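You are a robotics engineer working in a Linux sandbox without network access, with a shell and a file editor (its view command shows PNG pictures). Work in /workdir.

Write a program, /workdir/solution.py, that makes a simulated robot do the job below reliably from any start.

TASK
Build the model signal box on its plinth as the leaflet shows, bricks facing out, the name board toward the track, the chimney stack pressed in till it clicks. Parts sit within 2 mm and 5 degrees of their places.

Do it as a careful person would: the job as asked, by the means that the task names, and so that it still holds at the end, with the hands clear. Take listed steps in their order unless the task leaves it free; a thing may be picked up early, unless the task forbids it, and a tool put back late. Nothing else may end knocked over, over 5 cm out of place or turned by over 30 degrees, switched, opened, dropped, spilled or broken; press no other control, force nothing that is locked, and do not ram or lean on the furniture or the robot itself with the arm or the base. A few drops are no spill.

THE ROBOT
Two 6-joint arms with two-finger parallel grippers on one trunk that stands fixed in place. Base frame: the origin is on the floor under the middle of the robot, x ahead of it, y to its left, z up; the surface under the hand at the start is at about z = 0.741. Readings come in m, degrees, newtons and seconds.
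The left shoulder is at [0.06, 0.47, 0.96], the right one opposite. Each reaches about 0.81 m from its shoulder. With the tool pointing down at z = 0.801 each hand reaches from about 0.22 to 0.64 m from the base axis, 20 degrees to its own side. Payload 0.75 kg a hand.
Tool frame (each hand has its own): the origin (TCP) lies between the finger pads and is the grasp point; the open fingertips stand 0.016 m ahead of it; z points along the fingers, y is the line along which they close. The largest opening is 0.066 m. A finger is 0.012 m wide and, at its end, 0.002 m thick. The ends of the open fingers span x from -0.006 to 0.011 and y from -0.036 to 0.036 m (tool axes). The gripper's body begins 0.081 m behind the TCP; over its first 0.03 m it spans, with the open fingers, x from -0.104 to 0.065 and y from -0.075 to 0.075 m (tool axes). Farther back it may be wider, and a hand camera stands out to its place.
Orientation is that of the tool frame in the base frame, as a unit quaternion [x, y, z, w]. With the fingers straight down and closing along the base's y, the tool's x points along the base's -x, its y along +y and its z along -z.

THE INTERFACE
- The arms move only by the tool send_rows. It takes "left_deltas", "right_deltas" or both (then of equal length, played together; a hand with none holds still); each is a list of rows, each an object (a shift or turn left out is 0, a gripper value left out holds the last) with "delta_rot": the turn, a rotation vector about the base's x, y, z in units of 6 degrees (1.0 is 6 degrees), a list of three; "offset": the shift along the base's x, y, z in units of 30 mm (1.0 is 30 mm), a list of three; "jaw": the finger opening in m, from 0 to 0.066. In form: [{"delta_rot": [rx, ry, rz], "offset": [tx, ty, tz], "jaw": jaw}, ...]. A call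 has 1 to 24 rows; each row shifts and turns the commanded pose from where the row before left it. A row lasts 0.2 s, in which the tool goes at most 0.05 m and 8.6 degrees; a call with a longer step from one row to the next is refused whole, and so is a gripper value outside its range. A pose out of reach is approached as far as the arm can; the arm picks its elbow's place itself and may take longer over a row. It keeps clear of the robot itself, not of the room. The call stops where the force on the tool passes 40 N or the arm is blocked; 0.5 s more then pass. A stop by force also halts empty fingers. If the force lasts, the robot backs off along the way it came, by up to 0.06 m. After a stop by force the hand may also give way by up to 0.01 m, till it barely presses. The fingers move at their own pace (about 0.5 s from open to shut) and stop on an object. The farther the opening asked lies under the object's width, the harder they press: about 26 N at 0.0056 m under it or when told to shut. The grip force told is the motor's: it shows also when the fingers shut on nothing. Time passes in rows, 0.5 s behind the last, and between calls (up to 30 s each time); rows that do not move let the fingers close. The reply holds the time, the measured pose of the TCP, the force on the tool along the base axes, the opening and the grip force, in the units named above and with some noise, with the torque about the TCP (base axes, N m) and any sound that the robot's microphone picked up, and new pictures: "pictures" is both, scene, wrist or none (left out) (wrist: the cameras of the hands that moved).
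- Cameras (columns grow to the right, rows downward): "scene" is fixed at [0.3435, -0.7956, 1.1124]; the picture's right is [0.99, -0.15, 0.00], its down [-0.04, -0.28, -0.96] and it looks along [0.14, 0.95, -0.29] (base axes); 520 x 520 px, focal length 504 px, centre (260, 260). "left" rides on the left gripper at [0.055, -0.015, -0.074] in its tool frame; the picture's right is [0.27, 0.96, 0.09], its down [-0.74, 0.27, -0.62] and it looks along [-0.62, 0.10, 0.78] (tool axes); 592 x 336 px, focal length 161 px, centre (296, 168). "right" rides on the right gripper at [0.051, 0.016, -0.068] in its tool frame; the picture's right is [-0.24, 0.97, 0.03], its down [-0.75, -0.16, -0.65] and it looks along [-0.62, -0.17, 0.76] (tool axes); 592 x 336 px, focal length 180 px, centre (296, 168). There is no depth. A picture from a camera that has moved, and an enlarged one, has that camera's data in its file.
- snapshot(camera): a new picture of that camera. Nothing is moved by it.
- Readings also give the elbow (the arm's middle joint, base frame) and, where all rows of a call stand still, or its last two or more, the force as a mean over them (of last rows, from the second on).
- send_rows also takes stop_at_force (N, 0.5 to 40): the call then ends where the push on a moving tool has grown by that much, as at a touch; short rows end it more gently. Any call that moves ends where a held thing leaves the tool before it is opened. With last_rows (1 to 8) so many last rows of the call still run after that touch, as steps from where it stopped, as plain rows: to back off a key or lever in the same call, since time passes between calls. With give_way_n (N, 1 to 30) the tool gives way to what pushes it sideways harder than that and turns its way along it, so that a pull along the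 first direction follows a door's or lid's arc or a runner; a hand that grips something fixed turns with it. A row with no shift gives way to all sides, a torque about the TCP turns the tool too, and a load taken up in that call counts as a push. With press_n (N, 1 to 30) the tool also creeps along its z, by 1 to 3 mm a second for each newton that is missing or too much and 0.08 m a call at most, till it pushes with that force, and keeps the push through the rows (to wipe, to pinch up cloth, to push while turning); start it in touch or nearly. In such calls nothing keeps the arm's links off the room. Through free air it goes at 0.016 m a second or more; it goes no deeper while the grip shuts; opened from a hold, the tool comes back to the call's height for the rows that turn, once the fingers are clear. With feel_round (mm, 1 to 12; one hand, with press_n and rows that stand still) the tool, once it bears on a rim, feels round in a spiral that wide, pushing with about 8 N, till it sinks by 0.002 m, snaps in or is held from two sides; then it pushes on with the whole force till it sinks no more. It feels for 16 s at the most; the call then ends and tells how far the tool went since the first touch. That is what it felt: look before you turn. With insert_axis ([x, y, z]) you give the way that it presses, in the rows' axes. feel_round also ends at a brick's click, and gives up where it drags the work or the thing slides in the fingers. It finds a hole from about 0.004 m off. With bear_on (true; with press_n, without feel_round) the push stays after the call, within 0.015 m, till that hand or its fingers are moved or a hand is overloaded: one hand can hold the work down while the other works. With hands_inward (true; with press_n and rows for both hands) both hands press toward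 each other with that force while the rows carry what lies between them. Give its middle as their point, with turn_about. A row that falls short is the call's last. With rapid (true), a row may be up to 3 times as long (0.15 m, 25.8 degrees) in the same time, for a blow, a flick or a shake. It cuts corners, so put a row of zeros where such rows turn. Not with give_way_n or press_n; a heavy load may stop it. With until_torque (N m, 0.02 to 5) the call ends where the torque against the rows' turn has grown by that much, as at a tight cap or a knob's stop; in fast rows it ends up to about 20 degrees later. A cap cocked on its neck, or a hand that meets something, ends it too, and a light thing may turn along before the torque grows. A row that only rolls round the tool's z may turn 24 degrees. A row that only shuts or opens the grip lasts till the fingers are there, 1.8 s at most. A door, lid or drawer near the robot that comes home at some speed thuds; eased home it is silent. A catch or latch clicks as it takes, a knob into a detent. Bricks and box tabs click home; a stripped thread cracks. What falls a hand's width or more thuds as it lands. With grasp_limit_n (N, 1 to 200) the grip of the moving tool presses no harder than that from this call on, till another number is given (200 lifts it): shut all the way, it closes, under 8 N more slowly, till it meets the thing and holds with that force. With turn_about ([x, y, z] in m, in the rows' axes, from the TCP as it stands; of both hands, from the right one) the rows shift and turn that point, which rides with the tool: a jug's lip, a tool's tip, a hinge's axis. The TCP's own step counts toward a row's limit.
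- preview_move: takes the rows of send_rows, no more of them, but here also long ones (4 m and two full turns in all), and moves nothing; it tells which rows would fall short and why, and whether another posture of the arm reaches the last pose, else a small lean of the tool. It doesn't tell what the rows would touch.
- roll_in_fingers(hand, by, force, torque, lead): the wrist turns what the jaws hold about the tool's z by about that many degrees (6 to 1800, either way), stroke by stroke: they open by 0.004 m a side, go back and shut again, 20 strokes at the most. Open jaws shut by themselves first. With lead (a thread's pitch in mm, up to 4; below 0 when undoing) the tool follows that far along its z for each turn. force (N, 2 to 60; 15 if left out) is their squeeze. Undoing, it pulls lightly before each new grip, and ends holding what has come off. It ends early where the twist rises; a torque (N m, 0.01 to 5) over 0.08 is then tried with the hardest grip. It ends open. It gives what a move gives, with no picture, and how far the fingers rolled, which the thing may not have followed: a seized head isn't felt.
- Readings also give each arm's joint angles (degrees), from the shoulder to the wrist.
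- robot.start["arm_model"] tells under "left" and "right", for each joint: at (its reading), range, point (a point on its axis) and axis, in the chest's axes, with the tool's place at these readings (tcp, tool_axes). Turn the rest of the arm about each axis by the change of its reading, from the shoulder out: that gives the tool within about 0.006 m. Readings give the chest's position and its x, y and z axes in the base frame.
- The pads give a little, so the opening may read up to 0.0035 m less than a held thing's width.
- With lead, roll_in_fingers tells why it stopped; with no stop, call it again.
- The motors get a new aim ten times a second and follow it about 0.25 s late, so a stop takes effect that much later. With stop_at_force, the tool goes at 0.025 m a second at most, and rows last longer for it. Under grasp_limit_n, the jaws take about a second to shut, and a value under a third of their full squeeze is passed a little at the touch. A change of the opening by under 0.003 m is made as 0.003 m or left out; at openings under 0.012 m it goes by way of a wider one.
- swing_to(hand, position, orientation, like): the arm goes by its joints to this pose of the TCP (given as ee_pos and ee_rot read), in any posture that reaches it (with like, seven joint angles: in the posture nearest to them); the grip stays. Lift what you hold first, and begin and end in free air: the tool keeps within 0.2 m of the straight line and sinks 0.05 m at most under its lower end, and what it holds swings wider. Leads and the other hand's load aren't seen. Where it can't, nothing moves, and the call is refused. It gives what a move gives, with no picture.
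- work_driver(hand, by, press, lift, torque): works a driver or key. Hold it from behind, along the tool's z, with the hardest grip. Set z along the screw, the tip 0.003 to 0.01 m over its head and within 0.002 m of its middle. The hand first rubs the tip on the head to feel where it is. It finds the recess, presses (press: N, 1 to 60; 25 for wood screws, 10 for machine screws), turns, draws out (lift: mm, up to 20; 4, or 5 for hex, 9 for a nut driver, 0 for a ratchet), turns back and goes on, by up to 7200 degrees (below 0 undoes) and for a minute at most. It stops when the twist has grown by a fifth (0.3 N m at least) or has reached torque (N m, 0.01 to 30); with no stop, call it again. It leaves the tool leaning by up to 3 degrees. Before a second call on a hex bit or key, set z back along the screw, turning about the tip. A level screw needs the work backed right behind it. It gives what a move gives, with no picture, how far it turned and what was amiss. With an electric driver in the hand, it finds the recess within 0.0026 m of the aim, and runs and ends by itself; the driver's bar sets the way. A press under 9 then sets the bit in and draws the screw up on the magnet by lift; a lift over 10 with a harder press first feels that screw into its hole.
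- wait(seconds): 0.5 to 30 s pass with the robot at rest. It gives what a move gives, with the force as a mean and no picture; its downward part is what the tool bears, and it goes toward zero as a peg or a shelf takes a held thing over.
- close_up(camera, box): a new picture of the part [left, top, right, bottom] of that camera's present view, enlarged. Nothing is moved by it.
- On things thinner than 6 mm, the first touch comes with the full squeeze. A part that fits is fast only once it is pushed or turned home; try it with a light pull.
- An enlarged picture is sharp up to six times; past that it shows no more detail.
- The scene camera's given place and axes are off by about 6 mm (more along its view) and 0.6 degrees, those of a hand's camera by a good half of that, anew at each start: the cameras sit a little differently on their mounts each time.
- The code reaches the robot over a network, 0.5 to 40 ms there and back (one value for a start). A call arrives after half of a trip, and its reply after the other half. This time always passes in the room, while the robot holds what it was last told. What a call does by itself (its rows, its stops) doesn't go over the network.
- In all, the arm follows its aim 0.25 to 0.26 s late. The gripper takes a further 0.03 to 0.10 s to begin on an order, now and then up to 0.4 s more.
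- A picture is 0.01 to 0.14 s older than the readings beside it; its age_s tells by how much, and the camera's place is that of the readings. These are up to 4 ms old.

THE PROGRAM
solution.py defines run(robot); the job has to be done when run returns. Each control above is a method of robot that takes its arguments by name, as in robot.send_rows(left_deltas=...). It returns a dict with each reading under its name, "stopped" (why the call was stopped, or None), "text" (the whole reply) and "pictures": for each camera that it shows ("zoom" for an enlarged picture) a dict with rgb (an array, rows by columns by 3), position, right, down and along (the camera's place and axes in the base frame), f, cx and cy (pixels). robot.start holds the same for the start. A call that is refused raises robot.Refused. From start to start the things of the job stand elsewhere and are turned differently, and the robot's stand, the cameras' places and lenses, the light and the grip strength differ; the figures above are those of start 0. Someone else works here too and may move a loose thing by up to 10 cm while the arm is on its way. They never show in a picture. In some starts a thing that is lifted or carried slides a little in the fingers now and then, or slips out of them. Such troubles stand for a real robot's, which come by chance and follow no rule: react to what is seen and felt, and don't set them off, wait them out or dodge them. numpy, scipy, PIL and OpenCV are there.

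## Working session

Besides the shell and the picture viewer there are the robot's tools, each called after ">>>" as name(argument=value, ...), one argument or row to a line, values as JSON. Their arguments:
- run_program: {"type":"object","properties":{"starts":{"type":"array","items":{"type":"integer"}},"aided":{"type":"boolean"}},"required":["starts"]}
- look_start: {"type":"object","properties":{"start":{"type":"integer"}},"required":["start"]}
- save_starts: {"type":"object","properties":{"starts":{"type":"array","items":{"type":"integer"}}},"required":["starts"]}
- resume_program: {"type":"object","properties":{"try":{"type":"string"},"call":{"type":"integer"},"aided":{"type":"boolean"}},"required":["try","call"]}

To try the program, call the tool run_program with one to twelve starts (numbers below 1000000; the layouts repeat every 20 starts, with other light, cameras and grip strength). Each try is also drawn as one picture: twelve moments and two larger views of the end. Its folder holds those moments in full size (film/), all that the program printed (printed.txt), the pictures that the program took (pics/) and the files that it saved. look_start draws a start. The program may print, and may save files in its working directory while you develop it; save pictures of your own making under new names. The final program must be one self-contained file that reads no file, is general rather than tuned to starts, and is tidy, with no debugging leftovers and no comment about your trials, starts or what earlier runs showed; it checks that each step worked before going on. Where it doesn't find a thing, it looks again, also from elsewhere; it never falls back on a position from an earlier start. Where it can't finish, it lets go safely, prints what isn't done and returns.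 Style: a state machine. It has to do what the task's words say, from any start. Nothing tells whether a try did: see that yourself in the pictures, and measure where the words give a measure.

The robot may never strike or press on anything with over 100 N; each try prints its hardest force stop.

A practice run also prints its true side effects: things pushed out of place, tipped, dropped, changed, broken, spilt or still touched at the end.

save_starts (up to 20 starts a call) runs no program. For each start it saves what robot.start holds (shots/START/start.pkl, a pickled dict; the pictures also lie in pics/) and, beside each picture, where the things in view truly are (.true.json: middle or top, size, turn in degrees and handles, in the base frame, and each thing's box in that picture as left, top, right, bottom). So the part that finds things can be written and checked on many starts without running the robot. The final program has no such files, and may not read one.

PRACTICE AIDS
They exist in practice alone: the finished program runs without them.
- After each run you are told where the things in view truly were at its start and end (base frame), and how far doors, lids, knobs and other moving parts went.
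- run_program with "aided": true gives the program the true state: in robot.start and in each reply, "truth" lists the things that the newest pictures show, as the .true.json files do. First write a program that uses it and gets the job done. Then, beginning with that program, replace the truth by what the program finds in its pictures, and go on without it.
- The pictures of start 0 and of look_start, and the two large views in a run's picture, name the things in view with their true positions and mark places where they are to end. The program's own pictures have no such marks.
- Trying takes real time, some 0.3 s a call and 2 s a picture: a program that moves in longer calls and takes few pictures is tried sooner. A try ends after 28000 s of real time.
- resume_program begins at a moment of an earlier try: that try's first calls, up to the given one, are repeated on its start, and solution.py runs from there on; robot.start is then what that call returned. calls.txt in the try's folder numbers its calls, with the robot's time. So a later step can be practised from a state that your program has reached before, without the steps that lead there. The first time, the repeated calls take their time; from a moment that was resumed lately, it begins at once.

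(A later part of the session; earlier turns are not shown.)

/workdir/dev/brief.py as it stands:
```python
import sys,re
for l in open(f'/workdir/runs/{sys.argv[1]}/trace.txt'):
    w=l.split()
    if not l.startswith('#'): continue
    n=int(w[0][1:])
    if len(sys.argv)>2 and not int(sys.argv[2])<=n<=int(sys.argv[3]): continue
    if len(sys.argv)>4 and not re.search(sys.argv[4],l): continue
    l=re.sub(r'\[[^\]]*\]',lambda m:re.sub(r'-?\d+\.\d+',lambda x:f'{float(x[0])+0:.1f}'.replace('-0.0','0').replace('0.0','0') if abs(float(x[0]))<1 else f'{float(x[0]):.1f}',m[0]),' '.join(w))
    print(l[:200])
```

```bash
cd /workdir && python dev/brief.py 017_start19 300 345; python dev/brief.py 017_start2 160 400 '=====|attempt|TROUBLE|SEATED|REPLY|closed|TRUTH|refine|inspect|lower|grip vs'; ls runs/017_start19/v03*
```

```text
#300 go [42.7 9.4 2.0 -0.5] togo [-0.6 -0.2] depths [3.6 3.1 0.7 0.2] err [-0.6 1.2 1.6] Fz 2.40
#303 slid 0.84 [0.2 0 0] 0.94 [-0.1 0 0.1] 0.75 [0 -0.2 0] 0.87 [0.1 0.1 0.1]
#303 measure 0.64 300.71 [-0.1 0.1 0.1 0.2 0.2 0.8]
#303 SEEN [42.7 9.2 2.8 -0.2] togo [-0.1 0.1] depths [4.2 3.7 0.2 -0.3] Fz 2.40
#304 go [41.2 9.1 1.6 -0.2] togo [-0.4 0.5] depths [4.8 4.3 2.5 2.0] err [0 0.6 0.9] Fz -2.60
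#307 slid 0.84 [0.1 0.1 0] 0.94 [0.3 -0.1 -0.1] 0.77 [-0.1 -0.1 0] 0.88 [-0.1 0.1 0]
#307 measure 0.66 297.03 [-0.2 0.1 0 0 0.2 0.2]
#307 SEEN [41.5 9.1 1.7 0] togo [-0.4 0.1] depths [4.7 4.2 2.2 1.7] Fz -2.60
#309 go [36.2 0.4 0.1 -0.2] togo [-0.2 -0.9] depths [8.5 8.4 8.3 8.3] err [0.2 -0.8 -0.2] Fz -0.60
#312 slid 0.85 [-0.1 -0.1 0] 0.97 [-0.4 0.1 0.1] 0.76 [0 -0.1 0] 0.88 [0.1 -0.1 0]
#312 measure 0.67 296.46 [0.7 -1.1 0.2 0.2 -0.2 -0.5]
#312 SEEN [35.0 0.2 -0.3 -0.4] togo [-0.1 -0.4] depths [9.4 9.4 9.9 9.9] Fz -0.60
#313 go [24.0 0.3 0.1 0.1] togo [0.7 -0.5] depths [20.7 20.7 20.6 20.6] err [-0.7 -0.5 1.0] Fz 3.80
#314 go [13.1 0.1 0.1 -0.2] togo [-0.3 -0.2] depths [31.6 31.6 31.5 31.5] err [0.3 -0.1 1.1] Fz 4.00
#315 go [2.9 0.2 0 -0.1] togo [-0.2 -0.2] depths [41.8 41.7 41.8 41.7] err [0.2 -0.2 1.8] Fz 4.10
#316 go [0.3 0.3 -0.3 0.1] togo [-1.1 0.1] depths [44.0 44.0 44.5 44.5] err [1.1 0 0.8] Fz 5.70
#319 slid 0.84 [-0.2 -0.2 0] 0.95 [-0.2 -0.5 -0.2] 0.77 [0 0 0] 0.85 [0.1 0.1 0]
#319 measure 0.66 246.77 [0.9 1.0 -0.1 0.2 0.1 2.6]
#319 SEEN [1.4 0.2 2.4 0.2] togo [1.9 0.4] depths [45.0 44.9 41.5 41.5] Fz 5.70
#323 STATE CHECK two-window wall t 454 cpu 50
#326 slid 0.86 [-0.1 0.1 0] 0.97 [0.4 1.2 0.3] 0.78 [-0.1 -0.1 0] 0.90 [-0.2 0 0]
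#326 SEATED two-window wall 0.69 300.71 0.43 [-1.1 0.3 0.2 0.3 0.2 0.2]
#326 STATE INSPECT one-window wall t 455 cpu 51
#333 inspect one-window wall 0.18 0.59 tilt 0
#333 ===== one-window wall left 2.16 lean 7.88 [0.8 0 33.1]
#333 STATE PICK one-window wall t 467 cpu 54
#336 refine one-window wall 0.64 36.94 [-0.2 -0.7 0.2 0.2 -1.4 0.3] score [0.1]
#336 TROUBLE the one-window wall is no longer where it was
#336 STATE RECOVER one-window wall t 471 cpu 54
#336 STATE SURVEY one-window wall t 471 cpu 54
#337 TRUTH {'name': 'one-window wall', 'centre': [0.4, 0.2, 0.8], 'size': [0, 0, 0], 'yaw': -88.0, 'tilt': 0, 'foot_top_z': [0.8, 0.8]}
#337 STATE INSPECT one-window wall t 471 cpu 54
#344 inspect one-window wall 0.19 0.60 tilt 0
#344 ===== one-window wall left 2.18 lean 8.08 [0.8 0 33.1]
#344 STATE PICK one-window wall t 483 cpu 56
#164 TRUTH {'name': 'flue wall', 'centre': [0.5, 0.2, 0.8], 'size': [0.1, 0, 0], 'yaw': -97.0, 'tilt': 3, 'foot_top_z': [0.7, 0.8]}
#173 inspect flue wall 0.31 0.75 tilt 3
#173 ===== flue wall left 1.00 lean 7.54 [-0.8 0 29.0]
#176 refine flue wall 0.76 44.59 [0.4 2.2 0 0.2 -1.2 0.2] score [0.3]
#178 lower 28 [1.2 -2.9 -0.6 0 -0.1 0.3] 3.90
#179 refine flue wall 0.80 91.91 [0 0.3 1.4 -0.1 0.1 0] score [0.3 0.5]
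#181 lower 16 [0.7 -1.2 0 0 0 0] 4.10
#182 lower 6 [1.1 -0.1 0.2 0.1 0 -0.1] 4.40
#183 lower 0 [0.9 0.1 0.9 0.2 0 0.2] 4.20
#184 closed 2.40 3.21 30.30
#188 grip vs plan [-0.1 -0.1 0.3 0.1 0.4 -0.1]
#192 -- attempt 0 (1, 1) 0.00 2
#223 -- attempt 1 (1, 1) 0.00 2
#259 SEATED flue wall 0.74 103.05 0.42 [-0.6 0.5 0.2 0.7 0 0.1]
#268 inspect two-window wall 0.70 0.58 tilt 0
#268 ===== two-window wall left 1.04 lean 8.87 [0.8 0 29.0]
#272 refine two-window wall 0.95 107.82 [3.5 -4.3 0.3 -0.7 -2.0 -0.6] score [0.6]
#274 lower 28 [-1.2 -0.6 0.4 -0.2 -0.2 -0.2] 3.90
#275 refine two-window wall 0.80 148.27 [0 0.6 0.2 1.5 -0.2 0.3] score [0.6 0.5]
#277 lower 16 [-0.6 0.7 -1.0 0 0.3 0.2] 3.30
#278 lower 6 [-1.0 -0.2 0.2 0.3 0.2 -0.2] 4.00
#279 lower 0 [0.6 -1.8 0.7 -0.1 -0.2 -0.2] 3.50
#280 closed 2.70 3.21 30.10
#284 grip vs plan [-4.8 0 -1.7 -0.2 1.4 -0.2]
#286 -- attempt 0 (-1, -1) 0.00 4
#321 SEATED two-window wall 0.80 180.52 0.83 [0.7 0.4 0.2 0.1 -0.1 0]
#329 inspect one-window wall 0.24 0.71 tilt 0
#329 ===== one-window wall left 2.03 lean 7.40 [0.8 0 33.7]
#332 refine one-window wall 0.72 66.79 [-0.3 0.1 0.3 -0.5 -0.1 0.7] score [0.5]
#334 lower 28 [1.3 0.2 -0.9 0.3 0 -0.1] 4.40
#335 refine one-window wall 0.74 114.98 [0.1 0.6 0.5 1.3 -0.2 -0.4] score [0.5 0.4]
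#337 lower 16 [0.3 1.2 -1.4 -0.2 0.2 0.1] 3.30
#338 lower 6 [-0.1 0.8 0.7 0.2 0.1 0] 4.50
#339 lower 0 [0 -1.7 1.3 -0.1 -0.1 0] 4.30
#340 closed 2.20 3.21 30.50
#344 grip vs plan [-1.1 0 1.7 0.9 0.6 -0.8]
#348 -- attempt 0 (-1, 1) 0.00 2
#382 SEATED one-window wall 0.77 90.45 0.45 [0.1 -0.2 0 0.3 -0.1 0.3]
#391 inspect door wall 0.42 0.89 tilt 90
#391 TROUBLE neither hand can take the door wall
runs/017_start19/v0303_held.jpg
runs/017_start19/v0307_held.jpg
runs/017_start19/v0312_held.jpg
runs/017_start19/v0319_held.jpg
runs/017_start19/v0326_seated.jpg
runs/017_start19/v0333_inspect.jpg
runs/017_start19/v0336_refine.jpg
runs/017_start19/v0344_inspect.jpg
runs/017_start19/v0347_refine.jpg
runs/017_start19/v0355_inspect.jpg
runs/017_start19/v0358_refine.jpg
runs/017_start19/v0366_inspect.jpg
runs/017_start19/v0369_refine.jpg
runs/017_start19/v0377_inspect.jpg
runs/017_start19/v0380_refine.jpg
runs/017_start19/v0388_inspect.jpg
runs/017_start19/v0391_refine.jpg
```

```bash
cd /workdir && cat mont.py; python - <<'E'
import cv2,numpy as np
def stack(fs,out,sc=1):
    ims=[cv2.imread(f) for f in fs];w=max(i.shape[1] for i in ims)
    im=np.vstack([np.pad(i,((0,0),(0,w-i.shape[1]),(0,0))) for i in ims])
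    cv2.imwrite(out,cv2.resize(im,None,fx=sc,fy=sc,interpolation=cv2.INTER_AREA))
stack(['runs/017_start19/v0319_held.jpg','runs/017_start19/v0333_inspect.jpg','runs/017_start19/v0336_refine.jpg'],'/tmp/a.png',0.9)
E
cat > dev/stack.py <<'E'
# usage: stack.py run scale glob...   -> /tmp/a.png
import cv2,numpy as np,sys,glob
fs=[f for g in sys.argv[3:] for f in sorted(glob.glob(f'/workdir/runs/{sys.argv[1]}/v*{g}*.jpg'))]
ims=[cv2.imread(f) for f in fs];w=max(i.shape[1] for i in ims)
im=np.vstack([np.pad(i,((0,0),(0,w-i.shape[1]),(0,0))) for i in ims]);sc=float(sys.argv[2])
cv2.imwrite('/tmp/a.png',cv2.resize(im,None,fx=sc,fy=sc,interpolation=cv2.INTER_AREA));print([f.split('/')[-1] for f in fs])
E
```

```text
import sys
from PIL import Image
def mont(files,out,cols=3,scale=1.0):
    ims=[Image.open(f).convert('RGB') if isinstance(f,str) else Image.fromarray(f) for f in files]
    if scale!=1: ims=[i.resize((int(i.width*scale),int(i.height*scale)),Image.LANCZOS) for i in ims]
    w=max(i.width for i in ims);h=max(i.height for i in ims)
    rows=(len(ims)+cols-1)//cols
    M=Image.new('RGB',(w*cols,h*rows))
    for k,i in enumerate(ims): M.paste(i,((k%cols)*w,(k//cols)*h))
    M.save(out)
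if __name__=='__main__':
    mont(sys.argv[4:],sys.argv[1],int(sys.argv[2]),float(sys.argv[3]))
```

View /tmp/a.png

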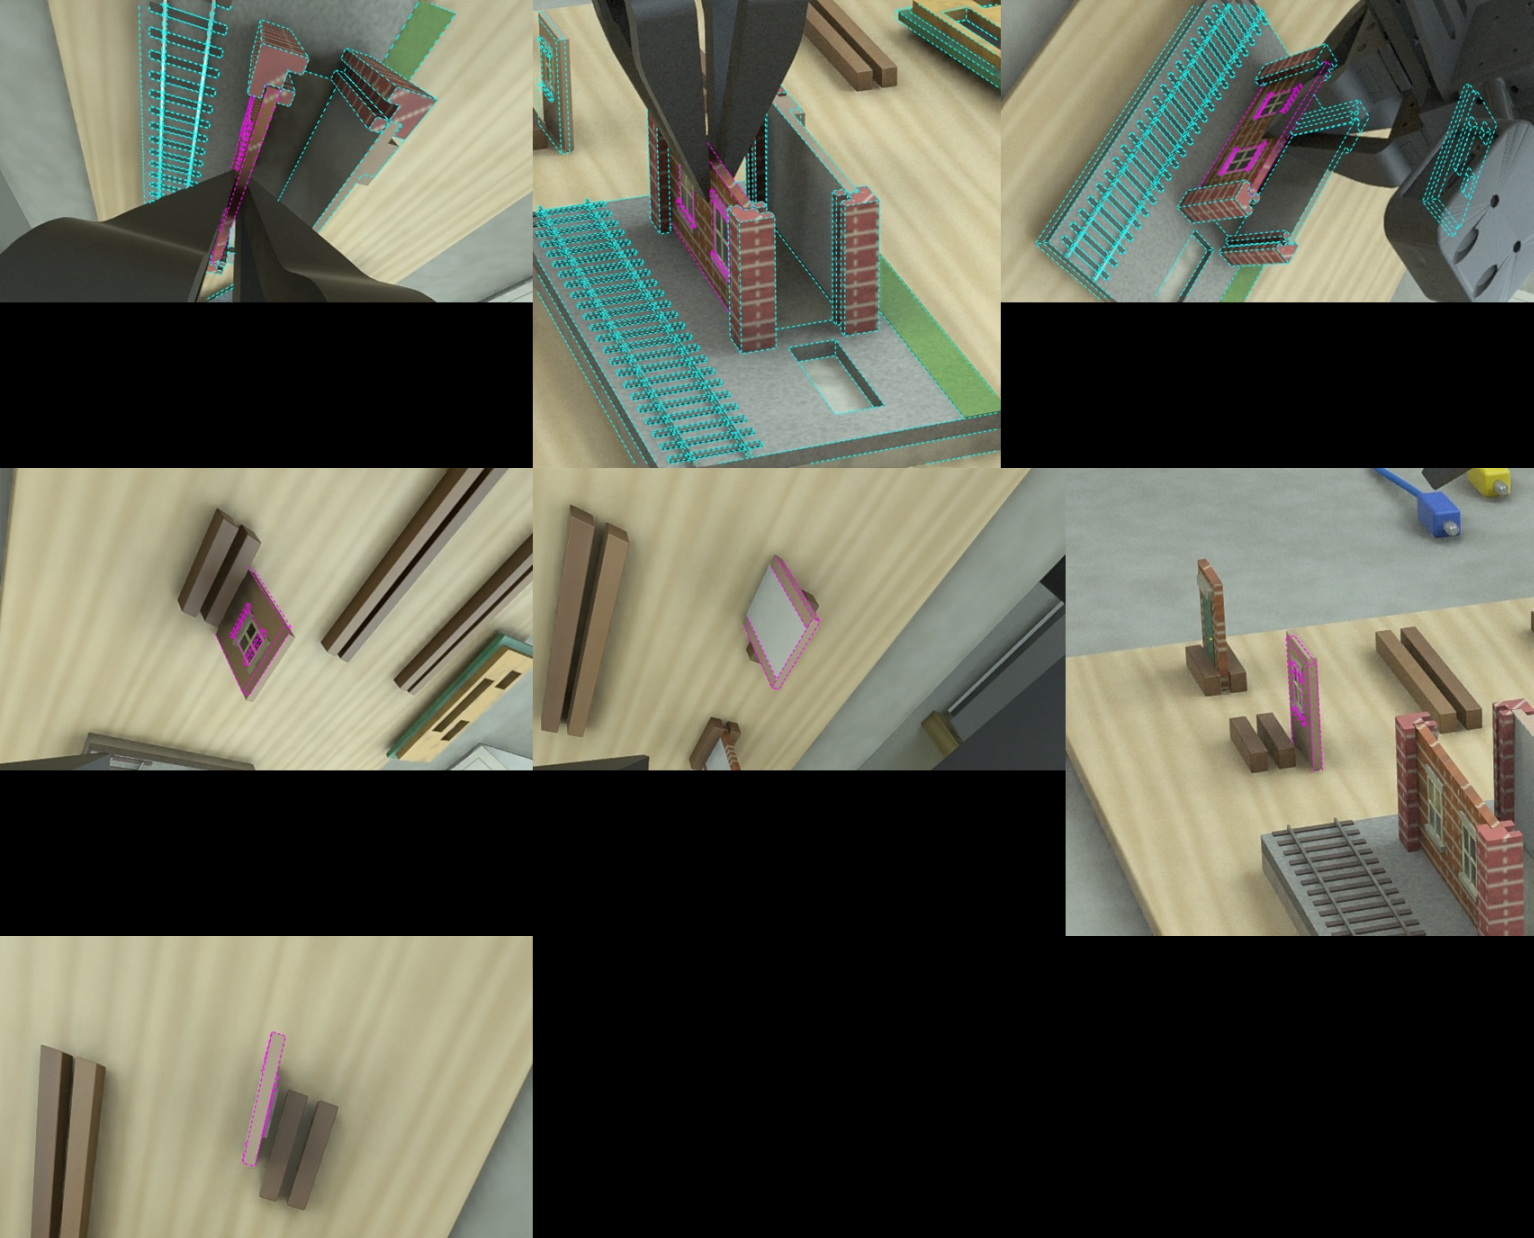

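```bash
cd /workdir && python dev/brief.py 017_start2 184 260 | cut -c1-150; python dev/stack.py 017_start2 0.7 0173 0188 0197 0259
```

```text
#184 closed 2.40 3.21 30.30
#188 measure 0.83 113.85 [0.3 0.1 0.5 0.1 0.1 0.6]
#188 grip vs plan [-0.1 -0.1 0.3 0.1 0.4 -0.1]
#188 STATE INSERT flue wall t 254 cpu 31
#190 watcher [75.0 7.9 89.7 -26.2 60.8 88.8] [65.3 -205.9 330.9]
#192 -- attempt 0 (1, 1) 0.00 2
#193 go [66.5 -8.9 2.0 0.4] togo [1.6 0.4] depths [-19.5 -20.0 -22.4 -22.9] err [-0.3 0.9 1.5] Fz 4.60
#194 go [57.6 -9.0 2.0 0.5] togo [2.0 1.9] depths [-10.6 -11.1 -13.6 -14.1] err [-0.7 -0.6 -0.4] Fz 4.30
#197 slid 0.91 [0.1 0 0] 0.96 [0 -0.1 0.4] 0.87 [-0.1 0 0] 0.94 [0 -0.1 0.2]
#197 measure 0.79 154.61 [-2.5 0 0.2 0 0.1 -0.8]
#197 SEEN [56.8 -9.0 1.3 0.6] togo [-1.0 1.6] depths [-10.2 -10.7 -12.2 -12.7] Fz 4.30
#198 go [52.6 -9.1 2.0 0.7] togo [1.0 1.0] depths [-5.5 -6.0 -8.5 -9.0] err [0.3 0.1 -1.4] Fz 2.50
#199 go [50.9 -8.8 1.8 0.7] togo [0.8 0.6] depths [-4.0 -4.5 -6.7 -7.2] err [0.5 0.6 -0.6] Fz 0.40
#200 go [51.1 -9.0 1.9 0.7] togo [1.3 1.1] depths [-4.1 -4.6 -6.9 -7.4] err [0 0.1 1.5] Fz 2.40
#201 go [47.4 -9.3 2.2 0.7] togo [2.1 2.4] depths [-0.2 -0.8 -3.5 -4.0] err [-0.8 -1.2 1.6] Fz 5.10
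#202 go [44.9 -9.2 2.6 0.2] togo [2.5 -0.3] depths [2.6 2.1 -1.3 -1.8] err [-2.9 0.2 -0.3] Fz -3.40
#203 go [43.3 -9.2 2.5 0.2] togo [1.3 0.2] depths [4.1 3.6 0.4 -0.1] err [-2.5 -0.5 0.6] Fz 4.70
#204 go [43.2 -9.4 2.7 0.1] togo [0.8 -0.1] depths [4.4 3.9 0.5 -0.1] err [-2.8 -0.5 2.0] Fz -1.30
#205 go [43.2 -9.5 2.8 0.2] togo [0.7 0.1] depths [4.4 3.9 0.4 -0.2] err [-3.4 -1.0 2.3] Fz 6.70
#208 slid 0.91 [-0.3 -0.1 0.1] 0.96 [-0.2 0.1 0] 0.87 [0 0 0] 0.94 [0 0 0]
#208 measure 0.83 153.35 [0 0 0.1 0 -0.1 0.8]
#208 SEEN [43.2 -9.5 3.6 0.1] togo [1.6 0.5] depths [5.0 4.5 -0.2 -0.7] Fz 6.70
#209 go [43.5 -9.4 2.7 0.3] togo [1.8 0.6] depths [4.1 3.6 0.1 -0.4] err [-2.1 -0.8 3.3] Fz 5.40
#210 go [43.1 -9.6 2.6 0.4] togo [1.4 0.6] depths [4.5 3.9 0.6 0] err [-2.6 -1.6 1.9] Fz 3.90
#211 go [43.0 -9.7 2.7 0.5] togo [1.2 0.6] depths [4.6 4.0 0.6 0.1] err [-3.2 -2.1 2.2] Fz 4.40
#212 go [42.8 -9.8 2.8 0.2] togo [-0.3 -0.6] depths [4.8 4.3 0.7 0.2] err [-2.4 -1.3 2.2] Fz -0.80
#215 slid 0.92 [-1.1 -0.7 0.4] 0.95 [0 0.1 -0.2] 0.88 [0 -0.1 0] 0.94 [-0.1 0 0]
#215 measure 0.78 153.60 [0 0 0 -0.3 -0.1 0.8]
#215 SEEN [43.0 -9.5 3.6 -0.5] togo [1.6 0.4] depths [5.1 4.6 0 -0.6] Fz -0.80
#216 go [43.5 -9.4 2.7 0.1] togo [1.4 0.6] depths [4.1 3.5 0.2 -0.4] err [-1.8 -0.6 3.3] Fz 6.20
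#217 go [43.2 -9.6 2.7 0.3] togo [1.6 0.9] depths [4.4 3.8 0.5 -0.1] err [-2.8 -1.7 2.0] Fz 8.30
#218 go [43.3 -9.9 2.8 0] togo [1.4 0.5] depths [4.4 3.8 0.3 -0.3] err [-3.4 -1.8 2.4] Fz -0.10
#219 go [43.3 -9.8 2.9 0.3] togo [1.3 0.3] depths [4.5 3.9 0.2 -0.3] err [-4.1 -2.4 2.4] Fz 4.50
#222 slid 0.91 [0 0 0] 0.95 [-0.1 -0.1 0.3] 0.87 [0 -0.1 0] 0.94 [0 0 0]
#222 measure 0.73 152.51 [-0.1 0.2 0 -0.3 -0.1 0.7]
#222 SEEN [43.2 -9.5 3.7 0] togo [1.6 0.4] depths [5.1 4.6 -0.2 -0.8] Fz 4.50
#223 go [68.8 -8.7 2.0 0.7] togo [-0.7 -0.2] depths [-21.7 -22.2 -24.7 -25.2] err [2.0 1.4 -4.3] Fz -1.60
#223 -- attempt 1 (1, 1) 0.00 2
#224 go [65.6 -9.1 2.1 0.5] togo [0.8 1.8] depths [-18.5 -19.0 -21.6 -22.1] err [0.5 -0.5 0.6] Fz 2.90
#225 go [57.0 -9.2 2.3 0.7] togo [1.1 1.1] depths [-9.7 -10.2 -13.1 -13.6] err [0.2 0.1 -1.1] Fz 4.10
#228 slid 0.91 [-1.0 -1.4 0.8] 0.96 [0.2 -0.2 -0.2] 0.87 [-0.1 -0.1 0] 0.94 [0 0.1 0]
#228 measure 0.74 155.67 [0.1 -0.2 0 0.7 0.4 0.2]
#228 SEEN [57.0 -9.8 2.5 0.4] togo [2.4 2.9] depths [-9.6 -10.2 -13.3 -13.8] Fz 4.10
#229 go [50.9 -8.9 1.9 0.3] togo [0.5 -0.4] depths [-3.9 -4.4 -6.7 -7.2] err [0.8 1.8 -3.1] Fz -0.10
#230 go [48.8 -8.8 1.6 0.7] togo [-0.8 -0.1] depths [-2.1 -2.6 -4.4 -4.9] err [2.1 1.2 -2.7] Fz 0.20
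#231 go [48.3 -9.0 2.0 0.3] togo [0.5 0.7] depths [-1.3 -1.8 -4.2 -4.7] err [0.8 0.7 -1.2] Fz 1.70
#232 go [46.2 -8.9 1.8 0.3] togo [1.0 0.7] depths [0.7 0.2 -1.9 -2.4] err [0.3 0.8 0.3] Fz 1.50
#233 go [43.4 -9.1 2.3 0.7] togo [-0.7 -0.2] depths [3.9 3.4 0.5 0] err [0.3 -0.3 -1.1] Fz -2.50
#234 go [41.9 -9.1 1.9 0.2] togo [-0.6 0.2] depths [5.1 4.6 2.2 1.7] err [0 -0.5 0.6] Fz 1.30
#237 slid 0.91 [-0.1 0 0] 0.95 [-0.1 0.1 0.3] 0.88 [0 -0.1 -0.1] 0.93 [0 -0.1 0]
#237 measure 0.73 151.87 [-0.1 -0.1 0 0.2 -0.2 0.2]
#237 SEEN [41.5 -9.4 2.2 0] togo [-0.3 0.6] depths [5.7 5.1 2.4 1.9] Fz 1.30
#239 go [35.6 -0.1 0.1 0] togo [0.3 -0.3] depths [9.8 9.8 9.6 9.6] err [-0.3 0.3 -0.9] Fz -0.30
#242 slid 0.92 [0 0 0] 0.94 [0 0.1 -0.2] 0.88 [0 -0.1 0] 0.94 [0 0 0]
#242 measure 0.79 145.31 [0 0.1 -0.1 0.1 0 -0.5]
#242 SEEN [36.0 -0.2 -0.3 -0.1] togo [0 -0.1] depths [9.1 9.1 9.6 9.6] Fz -0.30
#243 go [23.2 -0.2 0.2 0] togo [0.2 -0.1] depths [22.2 22.2 22.0 22.0] err [-0.2 0.1 -0.8] Fz 4.00
#244 go [12.8 -0.2 0.5 0] togo [0.4 0.6] depths [32.9 32.9 32.2 32.2] err [-0.4 -0.6 1.5] Fz 4.80
#245 go [3.9 -0.4 0.3 0] togo [1.1 1.1] depths [41.6 41.6 41.2 41.2] err [-1.1 -1.1 3.2] Fz 5.30
#248 slid 0.91 [0.8 0.4 -0.1] 0.89 [0 -0.1 -0.4] 0.88 [-0.1 -0.1 -0.1] 0.94 [0.1 0 -0.1]
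#248 measure 0.77 107.35 [0 -0.1 0 0 -0.5 -0.3]
#248 SEEN [4.2 -0.4 -0.1 -0.3] togo [-0.1 0.9] depths [41.0 41.0 41.2 41.2] Fz 5.30
#249 go [2.0 -0.3 0.1 -0.2] togo [0.3 1.1] depths [43.5 43.4 43.3 43.2] err [-0.3 -0.9 2.5] Fz 6.70
#252 slid 0.91 [0.4 0.3 0] 0.91 [0.1 0 0.1] 0.88 [0 -0.1 0] 0.95 [0 0 0]
#252 measure 0.77 107.41 [-0.3 -0.3 0 0 -0.2 0.7]
#252 SEEN [1.5 -0.4 0.8 -0.3] togo [0.1 0.9] depths [44.4 44.4 43.2 43.2] Fz 6.70
#256 STATE CHECK flue wall t 368 cpu 39
#259 slid 0.92 [-0.1 0 0] 0.94 [-0.2 0.1 0] 0.89 [0 -0.1 0] 0.93 [0 -0.1 0]
#259 SEATED flue wall 0.74 103.05 0.42 [-0.6 0.5 0.2 0.7 0 0.1]
#259 STATE INSPECT two-window wall t 370 cpu 40
['v0173_inspect.jpg', 'v0188_held.jpg', 'v0197_held.jpg', 'v0259_seated.jpg']
```

View /tmp/a.png

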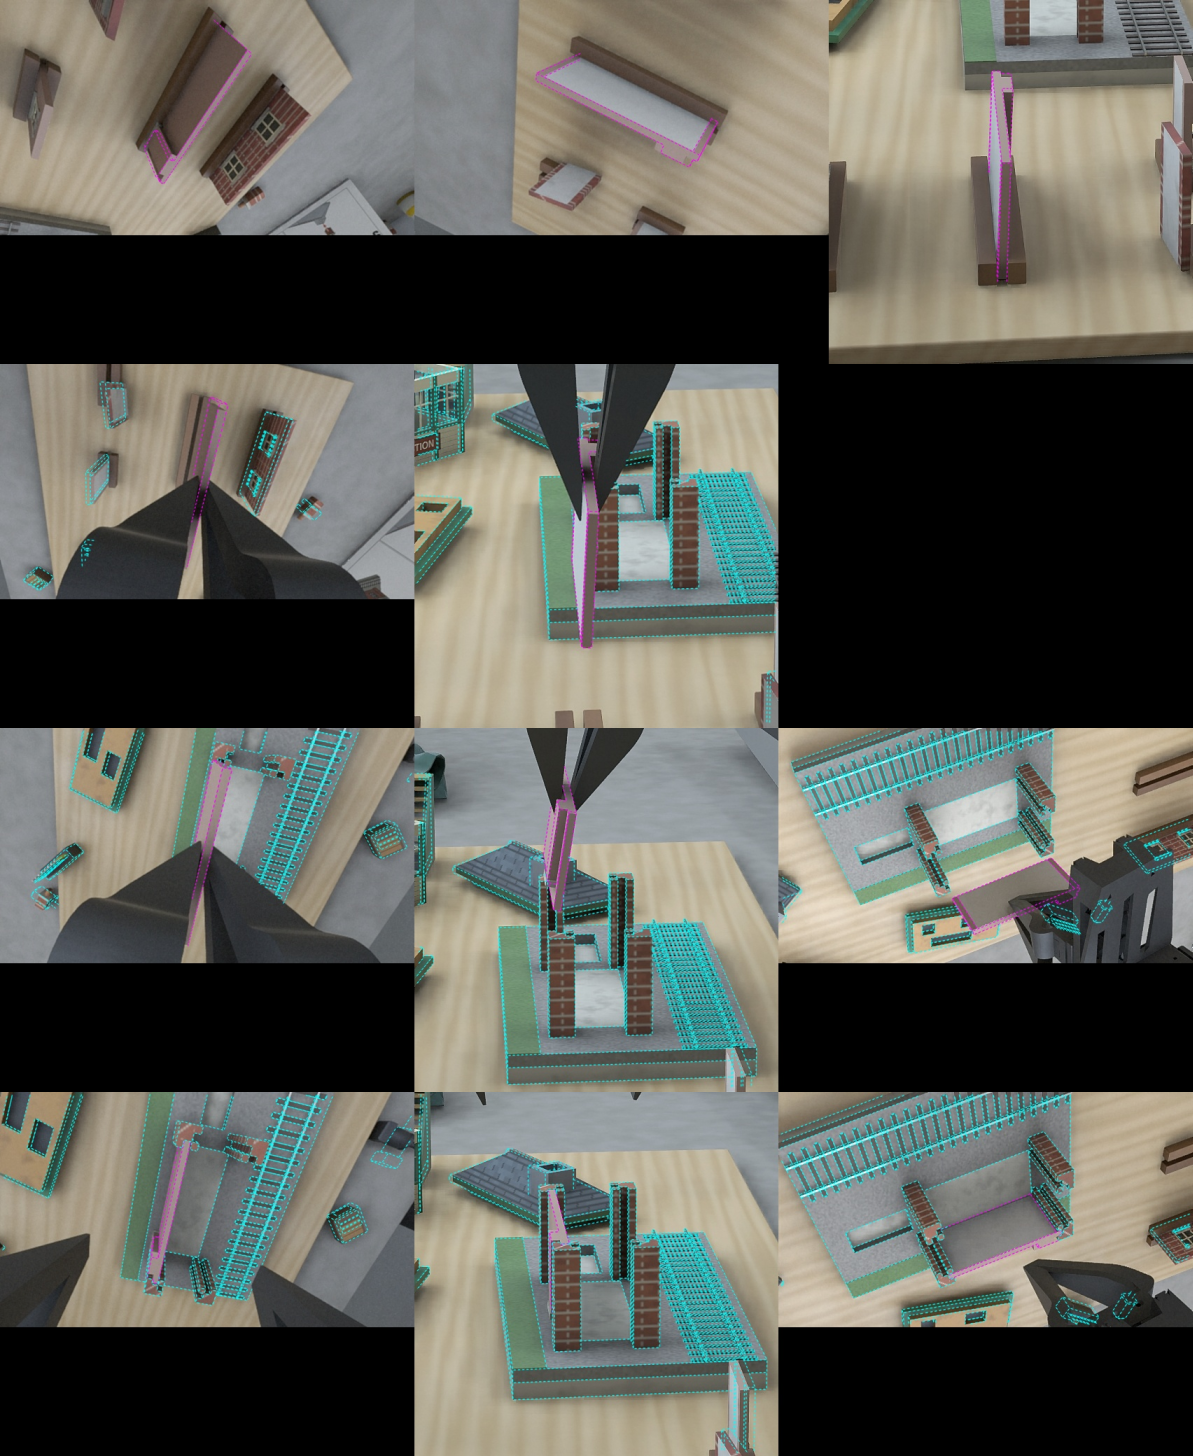

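```bash
cd /workdir && ls runs/017_start2/v02[6-9]* runs/017_start2/v03* | xargs -n1 basename | tr '\n' ' '; python dev/stack.py 017_start2 0.6 0284 0329 0344 0391
```

```text
v0268_inspect.jpg v0272_refine.jpg v0275_refine.jpg v0284_held.jpg v0291_held.jpg v0302_held.jpg v0307_held.jpg v0314_held.jpg v0321_seated.jpg v0329_inspect.jpg v0332_refine.jpg v0335_refine.jpg v0344_held.jpg v0353_held.jpg v0363_held.jpg v0368_held.jpg v0375_held.jpg v0382_seated.jpg v0391_inspect.jpg ['v0284_held.jpg', 'v0329_inspect.jpg', 'v0344_held.jpg', 'v0391_inspect.jpg']
```

View /tmp/a.png

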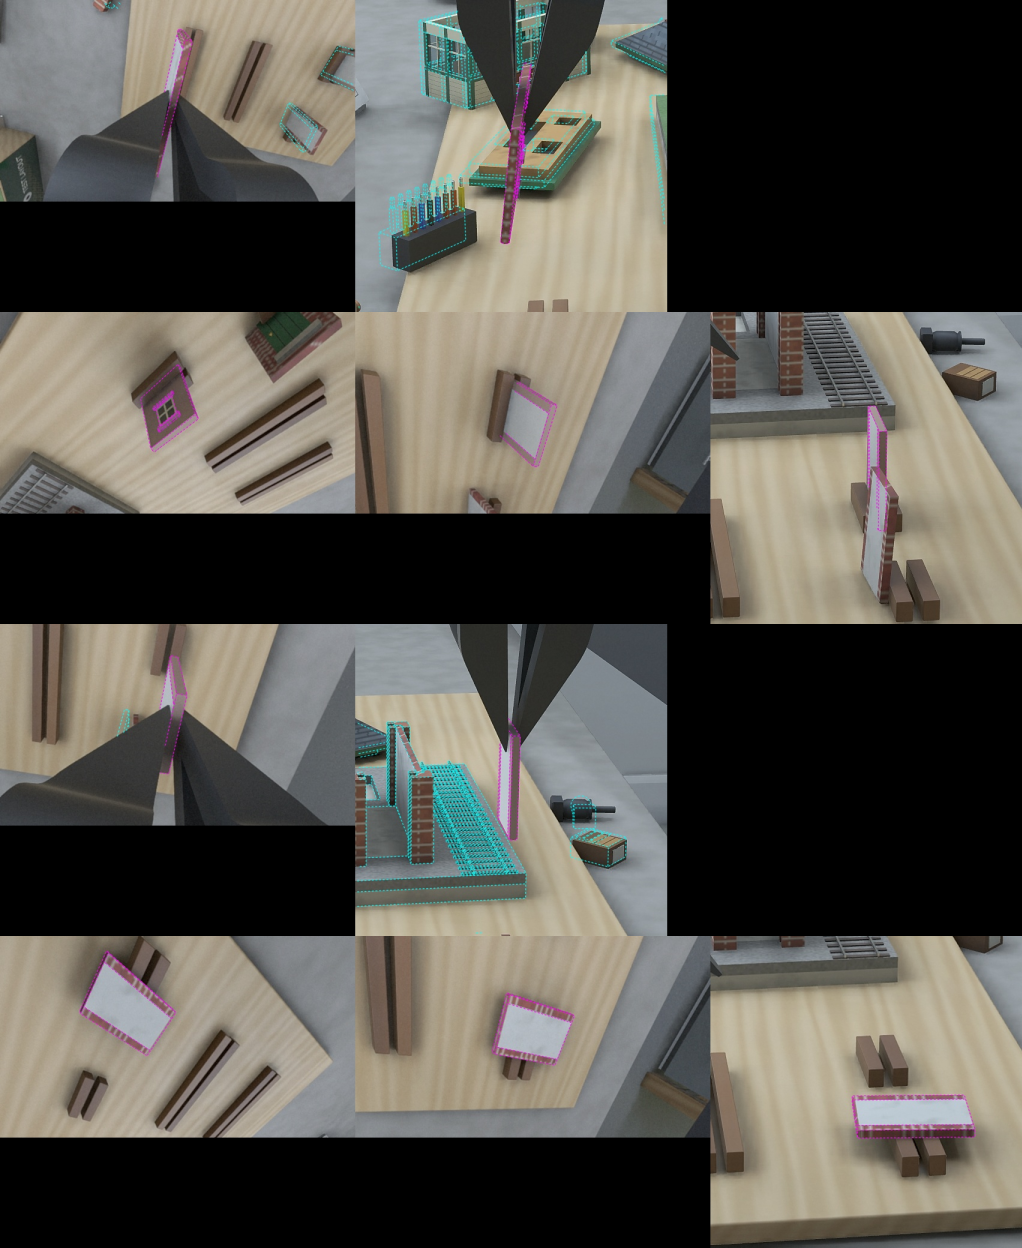

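```bash
cd /workdir && python dev/brief.py 017_start6 0 2000 '=====|attempt|TROUBLE|SEATED|REPLY|grip vs' | cut -c1-110;  python dev/brief.py 017_start13 931 989 | cut -c1-130
```

```text
#179 ===== flue wall left 5.91 lean 30.29 [-3.0 0 36.0]
#194 grip vs plan [0.5 -0.4 0.3 -0.5 -0.7 -0.1]
#194 TROUBLE the flue wall can not be seated as it is held
#202 -- attempt 0 (1, 1) 0.00 2
#237 SEATED flue wall 0.80 121.56 0.41 [0.4 0.5 -0.1 0.5 0.1 0.1]
#245 ===== two-window wall left 3.37 lean 22.51 [-8.6 0 35.6]
#260 grip vs plan [0.5 -0.3 2.0 0.8 -1.4 -0.5]
#264 -- attempt 0 (1, -1) 0.00 2
#278 -- attempt 1 (1, -1) 0.00 2
#293 -- attempt 2 (-1, -1) 0.00 2
#327 SEATED two-window wall 0.78 239.97 0.76 [0.1 0 0.2 0.2 0.2 0.2]
#337 ===== one-window wall left 2.38 relay lean 15.35 [1.6 0 30.5]
#352 grip vs plan [0.2 -0.2 -0.1 0.2 0.1 -0.2]
#372 ===== one-window wall right 1.49 lean 7.91 [-0.8 0 35.2]
#387 grip vs plan [-0.6 0.2 0.6 0.2 -0.3 -0.2]
#390 -- attempt 0 (-1, -1) 6.00 3
#424 SEATED one-window wall 0.78 119.90 0.49 [-0.1 1.6 -0.2 1.1 -0.5 -0.6]
#434 ===== door wall left 2.23 lean 14.55 [-1.6 0 35.4]
#450 grip vs plan [-2.0 1.0 -2.1 0.5 1.0 -0.5]
#453 -- attempt 0 (1, -1) 18.00 2
#491 SEATED door wall 0.75 85.17 0.41 [-0.2 0.8 0.1 0.8 -0.1 0.2]
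#501 ===== floor right 6.02 lean 29.61 [13.7 0 6.1]
#516 grip vs plan [-0.7 0 -0.7 0.6 0.5 0.5]
#519 -- attempt 0 (-1, -1) 0.00 4
#546 SEATED floor 0.97 489.24 0.71 [-0.4 0.8 -0.2 0 -0.1 0]
#554 ===== stairs right 0.69 lean 1.00 [-2.0 0 15.6]
#569 grip vs plan [-0.9 -0.1 0.4 0 -0.2 0]
#573 -- attempt 0 (1, -1) 0.00 2
#607 SEATED stairs 0.86 171.37 0.56 [-0.2 0.4 -0.1 0 0.1 0.1]
#615 ===== desk right 0.80 lean 7.60 [-0.8 0 10.7]
#632 grip vs plan [-0.5 0 0.5 -0.1 0.3 -0.2]
#636 -- attempt 0 (1, -1) 0.00 3
#651 TROUBLE it is not clear how the desk lies in the fingers
#655 TROUBLE it is not clear how the desk lies in the fingers
#664 -- attempt 0 (1, -1) 0.00 4
#669 TROUBLE it is not clear how the desk lies in the fingers
#678 -- attempt 0 (1, -1) 0.00 4
#705 SEATED desk 0.86 127.10 0.70 [0 0 0 -0.3 0.1 -0.2]
#712 ===== stove right 3.50 lean 22.79 [0 0.8 15.8]
#728 grip vs plan [0.9 0.2 2.0 -0.1 0 -0.1]
#731 -- attempt 0 (-1, -1) 0.00 3
#761 SEATED stove 0.77 66.84 0.70 [-0.5 0.2 0 0.3 0.7 0.5]
#774 ===== lever frame right 6.92 relay lean 44.92 [0 -1.4 11.3]
#790 grip vs plan [0.6 0 -1.1 -0.1 -0.2 0]
#809 ===== lever frame right 1.87 lean 7.47 [-6.4 0 8.8]
#824 grip vs plan [-1.8 -0.7 1.1 0.8 1.4 0.3]
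#827 -- attempt 0 (-1, -1) 0.00 3
#859 SEATED lever frame 0.85 226.96 0.64 [-0.3 0.5 -0.1 0.3 -0.3 -0.2]
#867 ===== cabin right 0.85 lean 15.05 [-1.6 0 36.4]
#882 grip vs plan [-0.8 -0.3 0.9 -0.1 -0.2 -0.4]
#885 -- attempt 0 (1, 1) 0.00 2
#918 SEATED cabin 0.79 1019.80 0.54 [-0.4 0.3 0 0 0 -0.1]
#926 ===== roof right 1.07 lean 7.42 [-0.8 0 1.9]
#942 grip vs plan [0.3 -0.1 0.7 -0.1 -0.2 0]
#946 -- attempt 0 (1, -1) 0.00 4
#971 SEATED roof 0.87 251.80 0.72 [0.4 -0.3 0.1 -0.1 -0.1 -0.2]
#981 ===== chimney left 5.19 lean 6.55 [0 3.9 15.6]
#998 grip vs plan [-0.7 -0.3 -1.2 -0.1 -0.4 1.3]
#1001 -- attempt 0 (-1, 1) 0.00 2
#1029 SEATED chimney 0.63 60.34 0.19 [-0.5 -0.1 1.6 -1.0 1.2 -0.3]
#931 -- attempt 0 (1, 1) 0.00 4
#932 go [27.9 -8.0 8.1 0.8] togo [0.9 0.8] depths [-18.6 -20.2 -20.3 -21.9] err [0.9 1.0 0.7] Fz 3.90
#933 go [19.6 -8.0 7.8 0.3] togo [1.4 1.9] depths [-10.4 -12.0 -12.0 -13.6] err [0.4 -0.1 -0.6] Fz 3.30
#936 slid 0.80 [0.2 0 0] 0.83 [1.0 -0.9 0.1] 0.79 [-0.1 0 0.1] 0.80 [-0.4 -0.4 1.0]
#936 settle roof 0.68 [-0.4 0.2 0.1 -0.2 0 -0.2]
#936 measure 0.60 83.08 [-0.8 -1.2 0.4 0 -0.1 -0.4]
#936 SEEN [18.1 -8.5 7.9 0.2] togo [2.3 2.5] depths [-8.8 -10.5 -10.4 -12.1] Fz 3.30
#937 go [15.4 -8.1 8.0 0.4] togo [1.9 1.9] depths [-6.2 -7.8 -7.8 -9.4] err [-0.1 -0.1 -0.8] Fz 1.30
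#938 go [12.4 -7.9 7.9 0.2] togo [2.2 2.3] depths [-3.2 -4.8 -4.8 -6.3] err [-0.4 -0.4 -1.3] Fz 2.30
#939 go [9.5 -8.2 8.2 0.3] togo [2.8 2.4] depths [-0.3 -1.9 -1.9 -3.5] err [-1.0 -0.6 -2.2] Fz 0.70
#940 go [8.1 -8.2 8.1 0.5] togo [2.5 2.3] depths [1.1 -0.5 -0.5 -2.1] err [-0.8 -0.5 0.1] Fz 2.60
#941 go [6.6 -7.9 7.9 0.3] togo [-0.4 -0.3] depths [2.6 1.0 1.0 -0.6] err [0 -0.1 0.3] Fz 2.10
#942 go [4.7 -8.1 8.1 0.7] togo [0.3 -0.2] depths [4.5 2.9 2.9 1.3] err [-0.8 -0.3 -0.1] Fz 1.70
#945 slid 0.76 [0.1 0.2 -0.1] 0.89 [0.6 -0.3 0.9] 0.71 [-0.1 -0.3 0.1] 0.80 [-0.1 -0.1 0.2]
#945 settle roof 0.63 [-0.4 0.3 0.1 -0.2 0.1 -0.1]
#945 measure 0.56 60.79 [0.1 0 0 0.1 -0.1 0.7]
#945 SEEN [3.8 -7.4 8.4 0.5] togo [0.6 0.2] depths [5.4 4.0 3.7 2.3] Fz 1.70
#947 go [3.0 0.2 -0.2 -0.3] togo [-0.3 -1.1] depths [4.6 4.6 4.6 4.6] err [0.3 1.1 3.5] Fz -5.40
#950 slid 0.77 [-0.1 -0.1 0.1] 0.92 [0 -0.5 0.7] 0.75 [-0.1 -0.5 0.2] 0.78 [-0.1 0 0.1]
#950 settle roof 0.66 [-0.4 0.6 0.2 -0.2 0 0]
#950 measure 0.54 56.60 [0 0.2 -0.1 -0.1 0.1 -0.3]
#950 TROUBLE it is not clear how the chimney lies in the fingers
#950 STATE RECOVER chimney t 1535 cpu 172
#954 measure 0.76 76.89 [0.4 0.7 -0.3 0 0.4 -0.3]
#954 STATE INSERT chimney t 1543 cpu 172
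#957 watcher [68.1 -10.9 115.0 -32.6 27.4 112.8] [112.2 -209.1 376.1]
#959 -- attempt 0 (1, 1) 0.00 4
#960 go [28.6 -7.9 7.8 0.2] togo [1.6 1.4] depths [-19.4 -21.0 -21.0 -22.6] err [0.1 0.5 1.4] Fz 4.30
#961 go [21.4 -8.0 8.1 0.7] togo [1.9 2.0] depths [-12.2 -13.8 -13.8 -15.4] err [-0.1 -0.2 1.2] Fz 4.40
#964 slid 0.79 [0.2 0.4 -0.2] 0.84 [1.0 -0.4 0.4] 0.78 [-0.3 -0.3 0.1] 0.80 [-0.3 -0.4 1.4]
#964 settle roof 0.68 [-0.3 0.7 0.2 -0.2 0.1 -0.1]
#964 measure 0.64 84.92 [-0.2 -0.2 0.1 0 -0.2 -0.2]
#964 SEEN [20.8 -8.3 8.2 0.7] togo [2.8 3.3] depths [-11.5 -13.1 -13.2 -14.8] Fz 4.40
#965 go [16.4 -8.5 8.0 0.7] togo [2.8 1.3] depths [-7.2 -8.8 -8.8 -10.4] err [-1.0 0.5 0.2] Fz 4.20
#966 go [12.7 -8.2 7.8 0.6] togo [2.2 2.2] depths [-3.5 -5.1 -5.1 -6.7] err [-0.4 -0.4 -1.0] Fz 3.30
#967 go [10.3 -8.0 8.0 0.8] togo [1.9 2.4] depths [-1.1 -2.7 -2.7 -4.3] err [-0.1 -0.6 -1.4] Fz 1.20
#968 go [8.0 -8.0 8.3 0.7] togo [2.2 2.1] depths [1.3 -0.3 -0.4 -1.9] err [-0.4 -0.3 -0.1] Fz 4.20
#969 go [6.1 -7.9 8.2 0.7] togo [-0.1 -0.3] depths [3.1 1.5 1.4 -0.1] err [-0.3 -0.1 0] Fz 1.30
#970 go [5.0 -8.0 8.1 0.6] togo [0.1 0] depths [4.2 2.6 2.6 1.0] err [-0.8 -0.5 0.7] Fz 4.20
#973 searching 0.74 8
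#973 slid 0.74 [0.1 0.1 -0.1] 0.91 [0.1 -0.6 0.5] 0.68 [-0.4 -0.3 0.2] 0.78 [0 -0.1 0.2]
#973 settle roof 0.57 [-0.3 0.7 0.2 -0.2 0.1 -0.1]
#973 measure 0.58 64.66 [0.3 -0.8 0.2 -0.5 0.6 -2.1]
#973 SEEN [4.2 -10.1 7.4 0.8] togo [0.4 0.1] depths [5.1 3.1 3.6 1.7] Fz 4.20
#975 go [3.5 0.4 -0.3 0.1] togo [-0.8 0.1] depths [4.0 4.1 4.1 4.2] err [0.9 -0.1 4.0] Fz -4.40
#978 slid 0.75 [-0.2 -0.2 0.2] 0.97 [-0.2 -1.2 0.9] 0.73 [-0.3 -0.6 0.2] 0.76 [0.1 0.1 -0.1]
#978 settle roof 0.69 [-0.4 0.7 0.3 -0.2 0 -0.1]
#978 measure 0.64 56.14 [-0.1 0.3 -0.1 0 -0.1 -1.7]
#978 SEEN [2.7 -1.3 0 -0.1] togo [-0.1 0.3] depths [5.0 4.8 5.0 4.8] Fz -4.40
#982 STATE CHECK chimney t 1623 cpu 181
#985 slid 0.78 [0 -0.2 0.1] 0.94 [-0.2 1.5 -0.8] 0.72 [-0.1 -0.3 0.1] 0.81 [0.2 0.1 -0.2]
#985 SEATED chimney 0.77 71.70 0.48 [0.1 0.4 2.6 0.8 -0.7 -1.1]
#985 STATE FINISH chimney t 1625 cpu 182
```

```bash
cd /workdir && python dev/stack.py 017_start6 0.8 0651 0655 0669; cp /tmp/a.png /tmp/b.png; python dev/stack.py 017_start13 0.85 0950 0985
```

```text
['v0651_held.jpg', 'v0655_held.jpg', 'v0669_held.jpg']
['v0950_held.jpg', 'v0985_seated.jpg']
```

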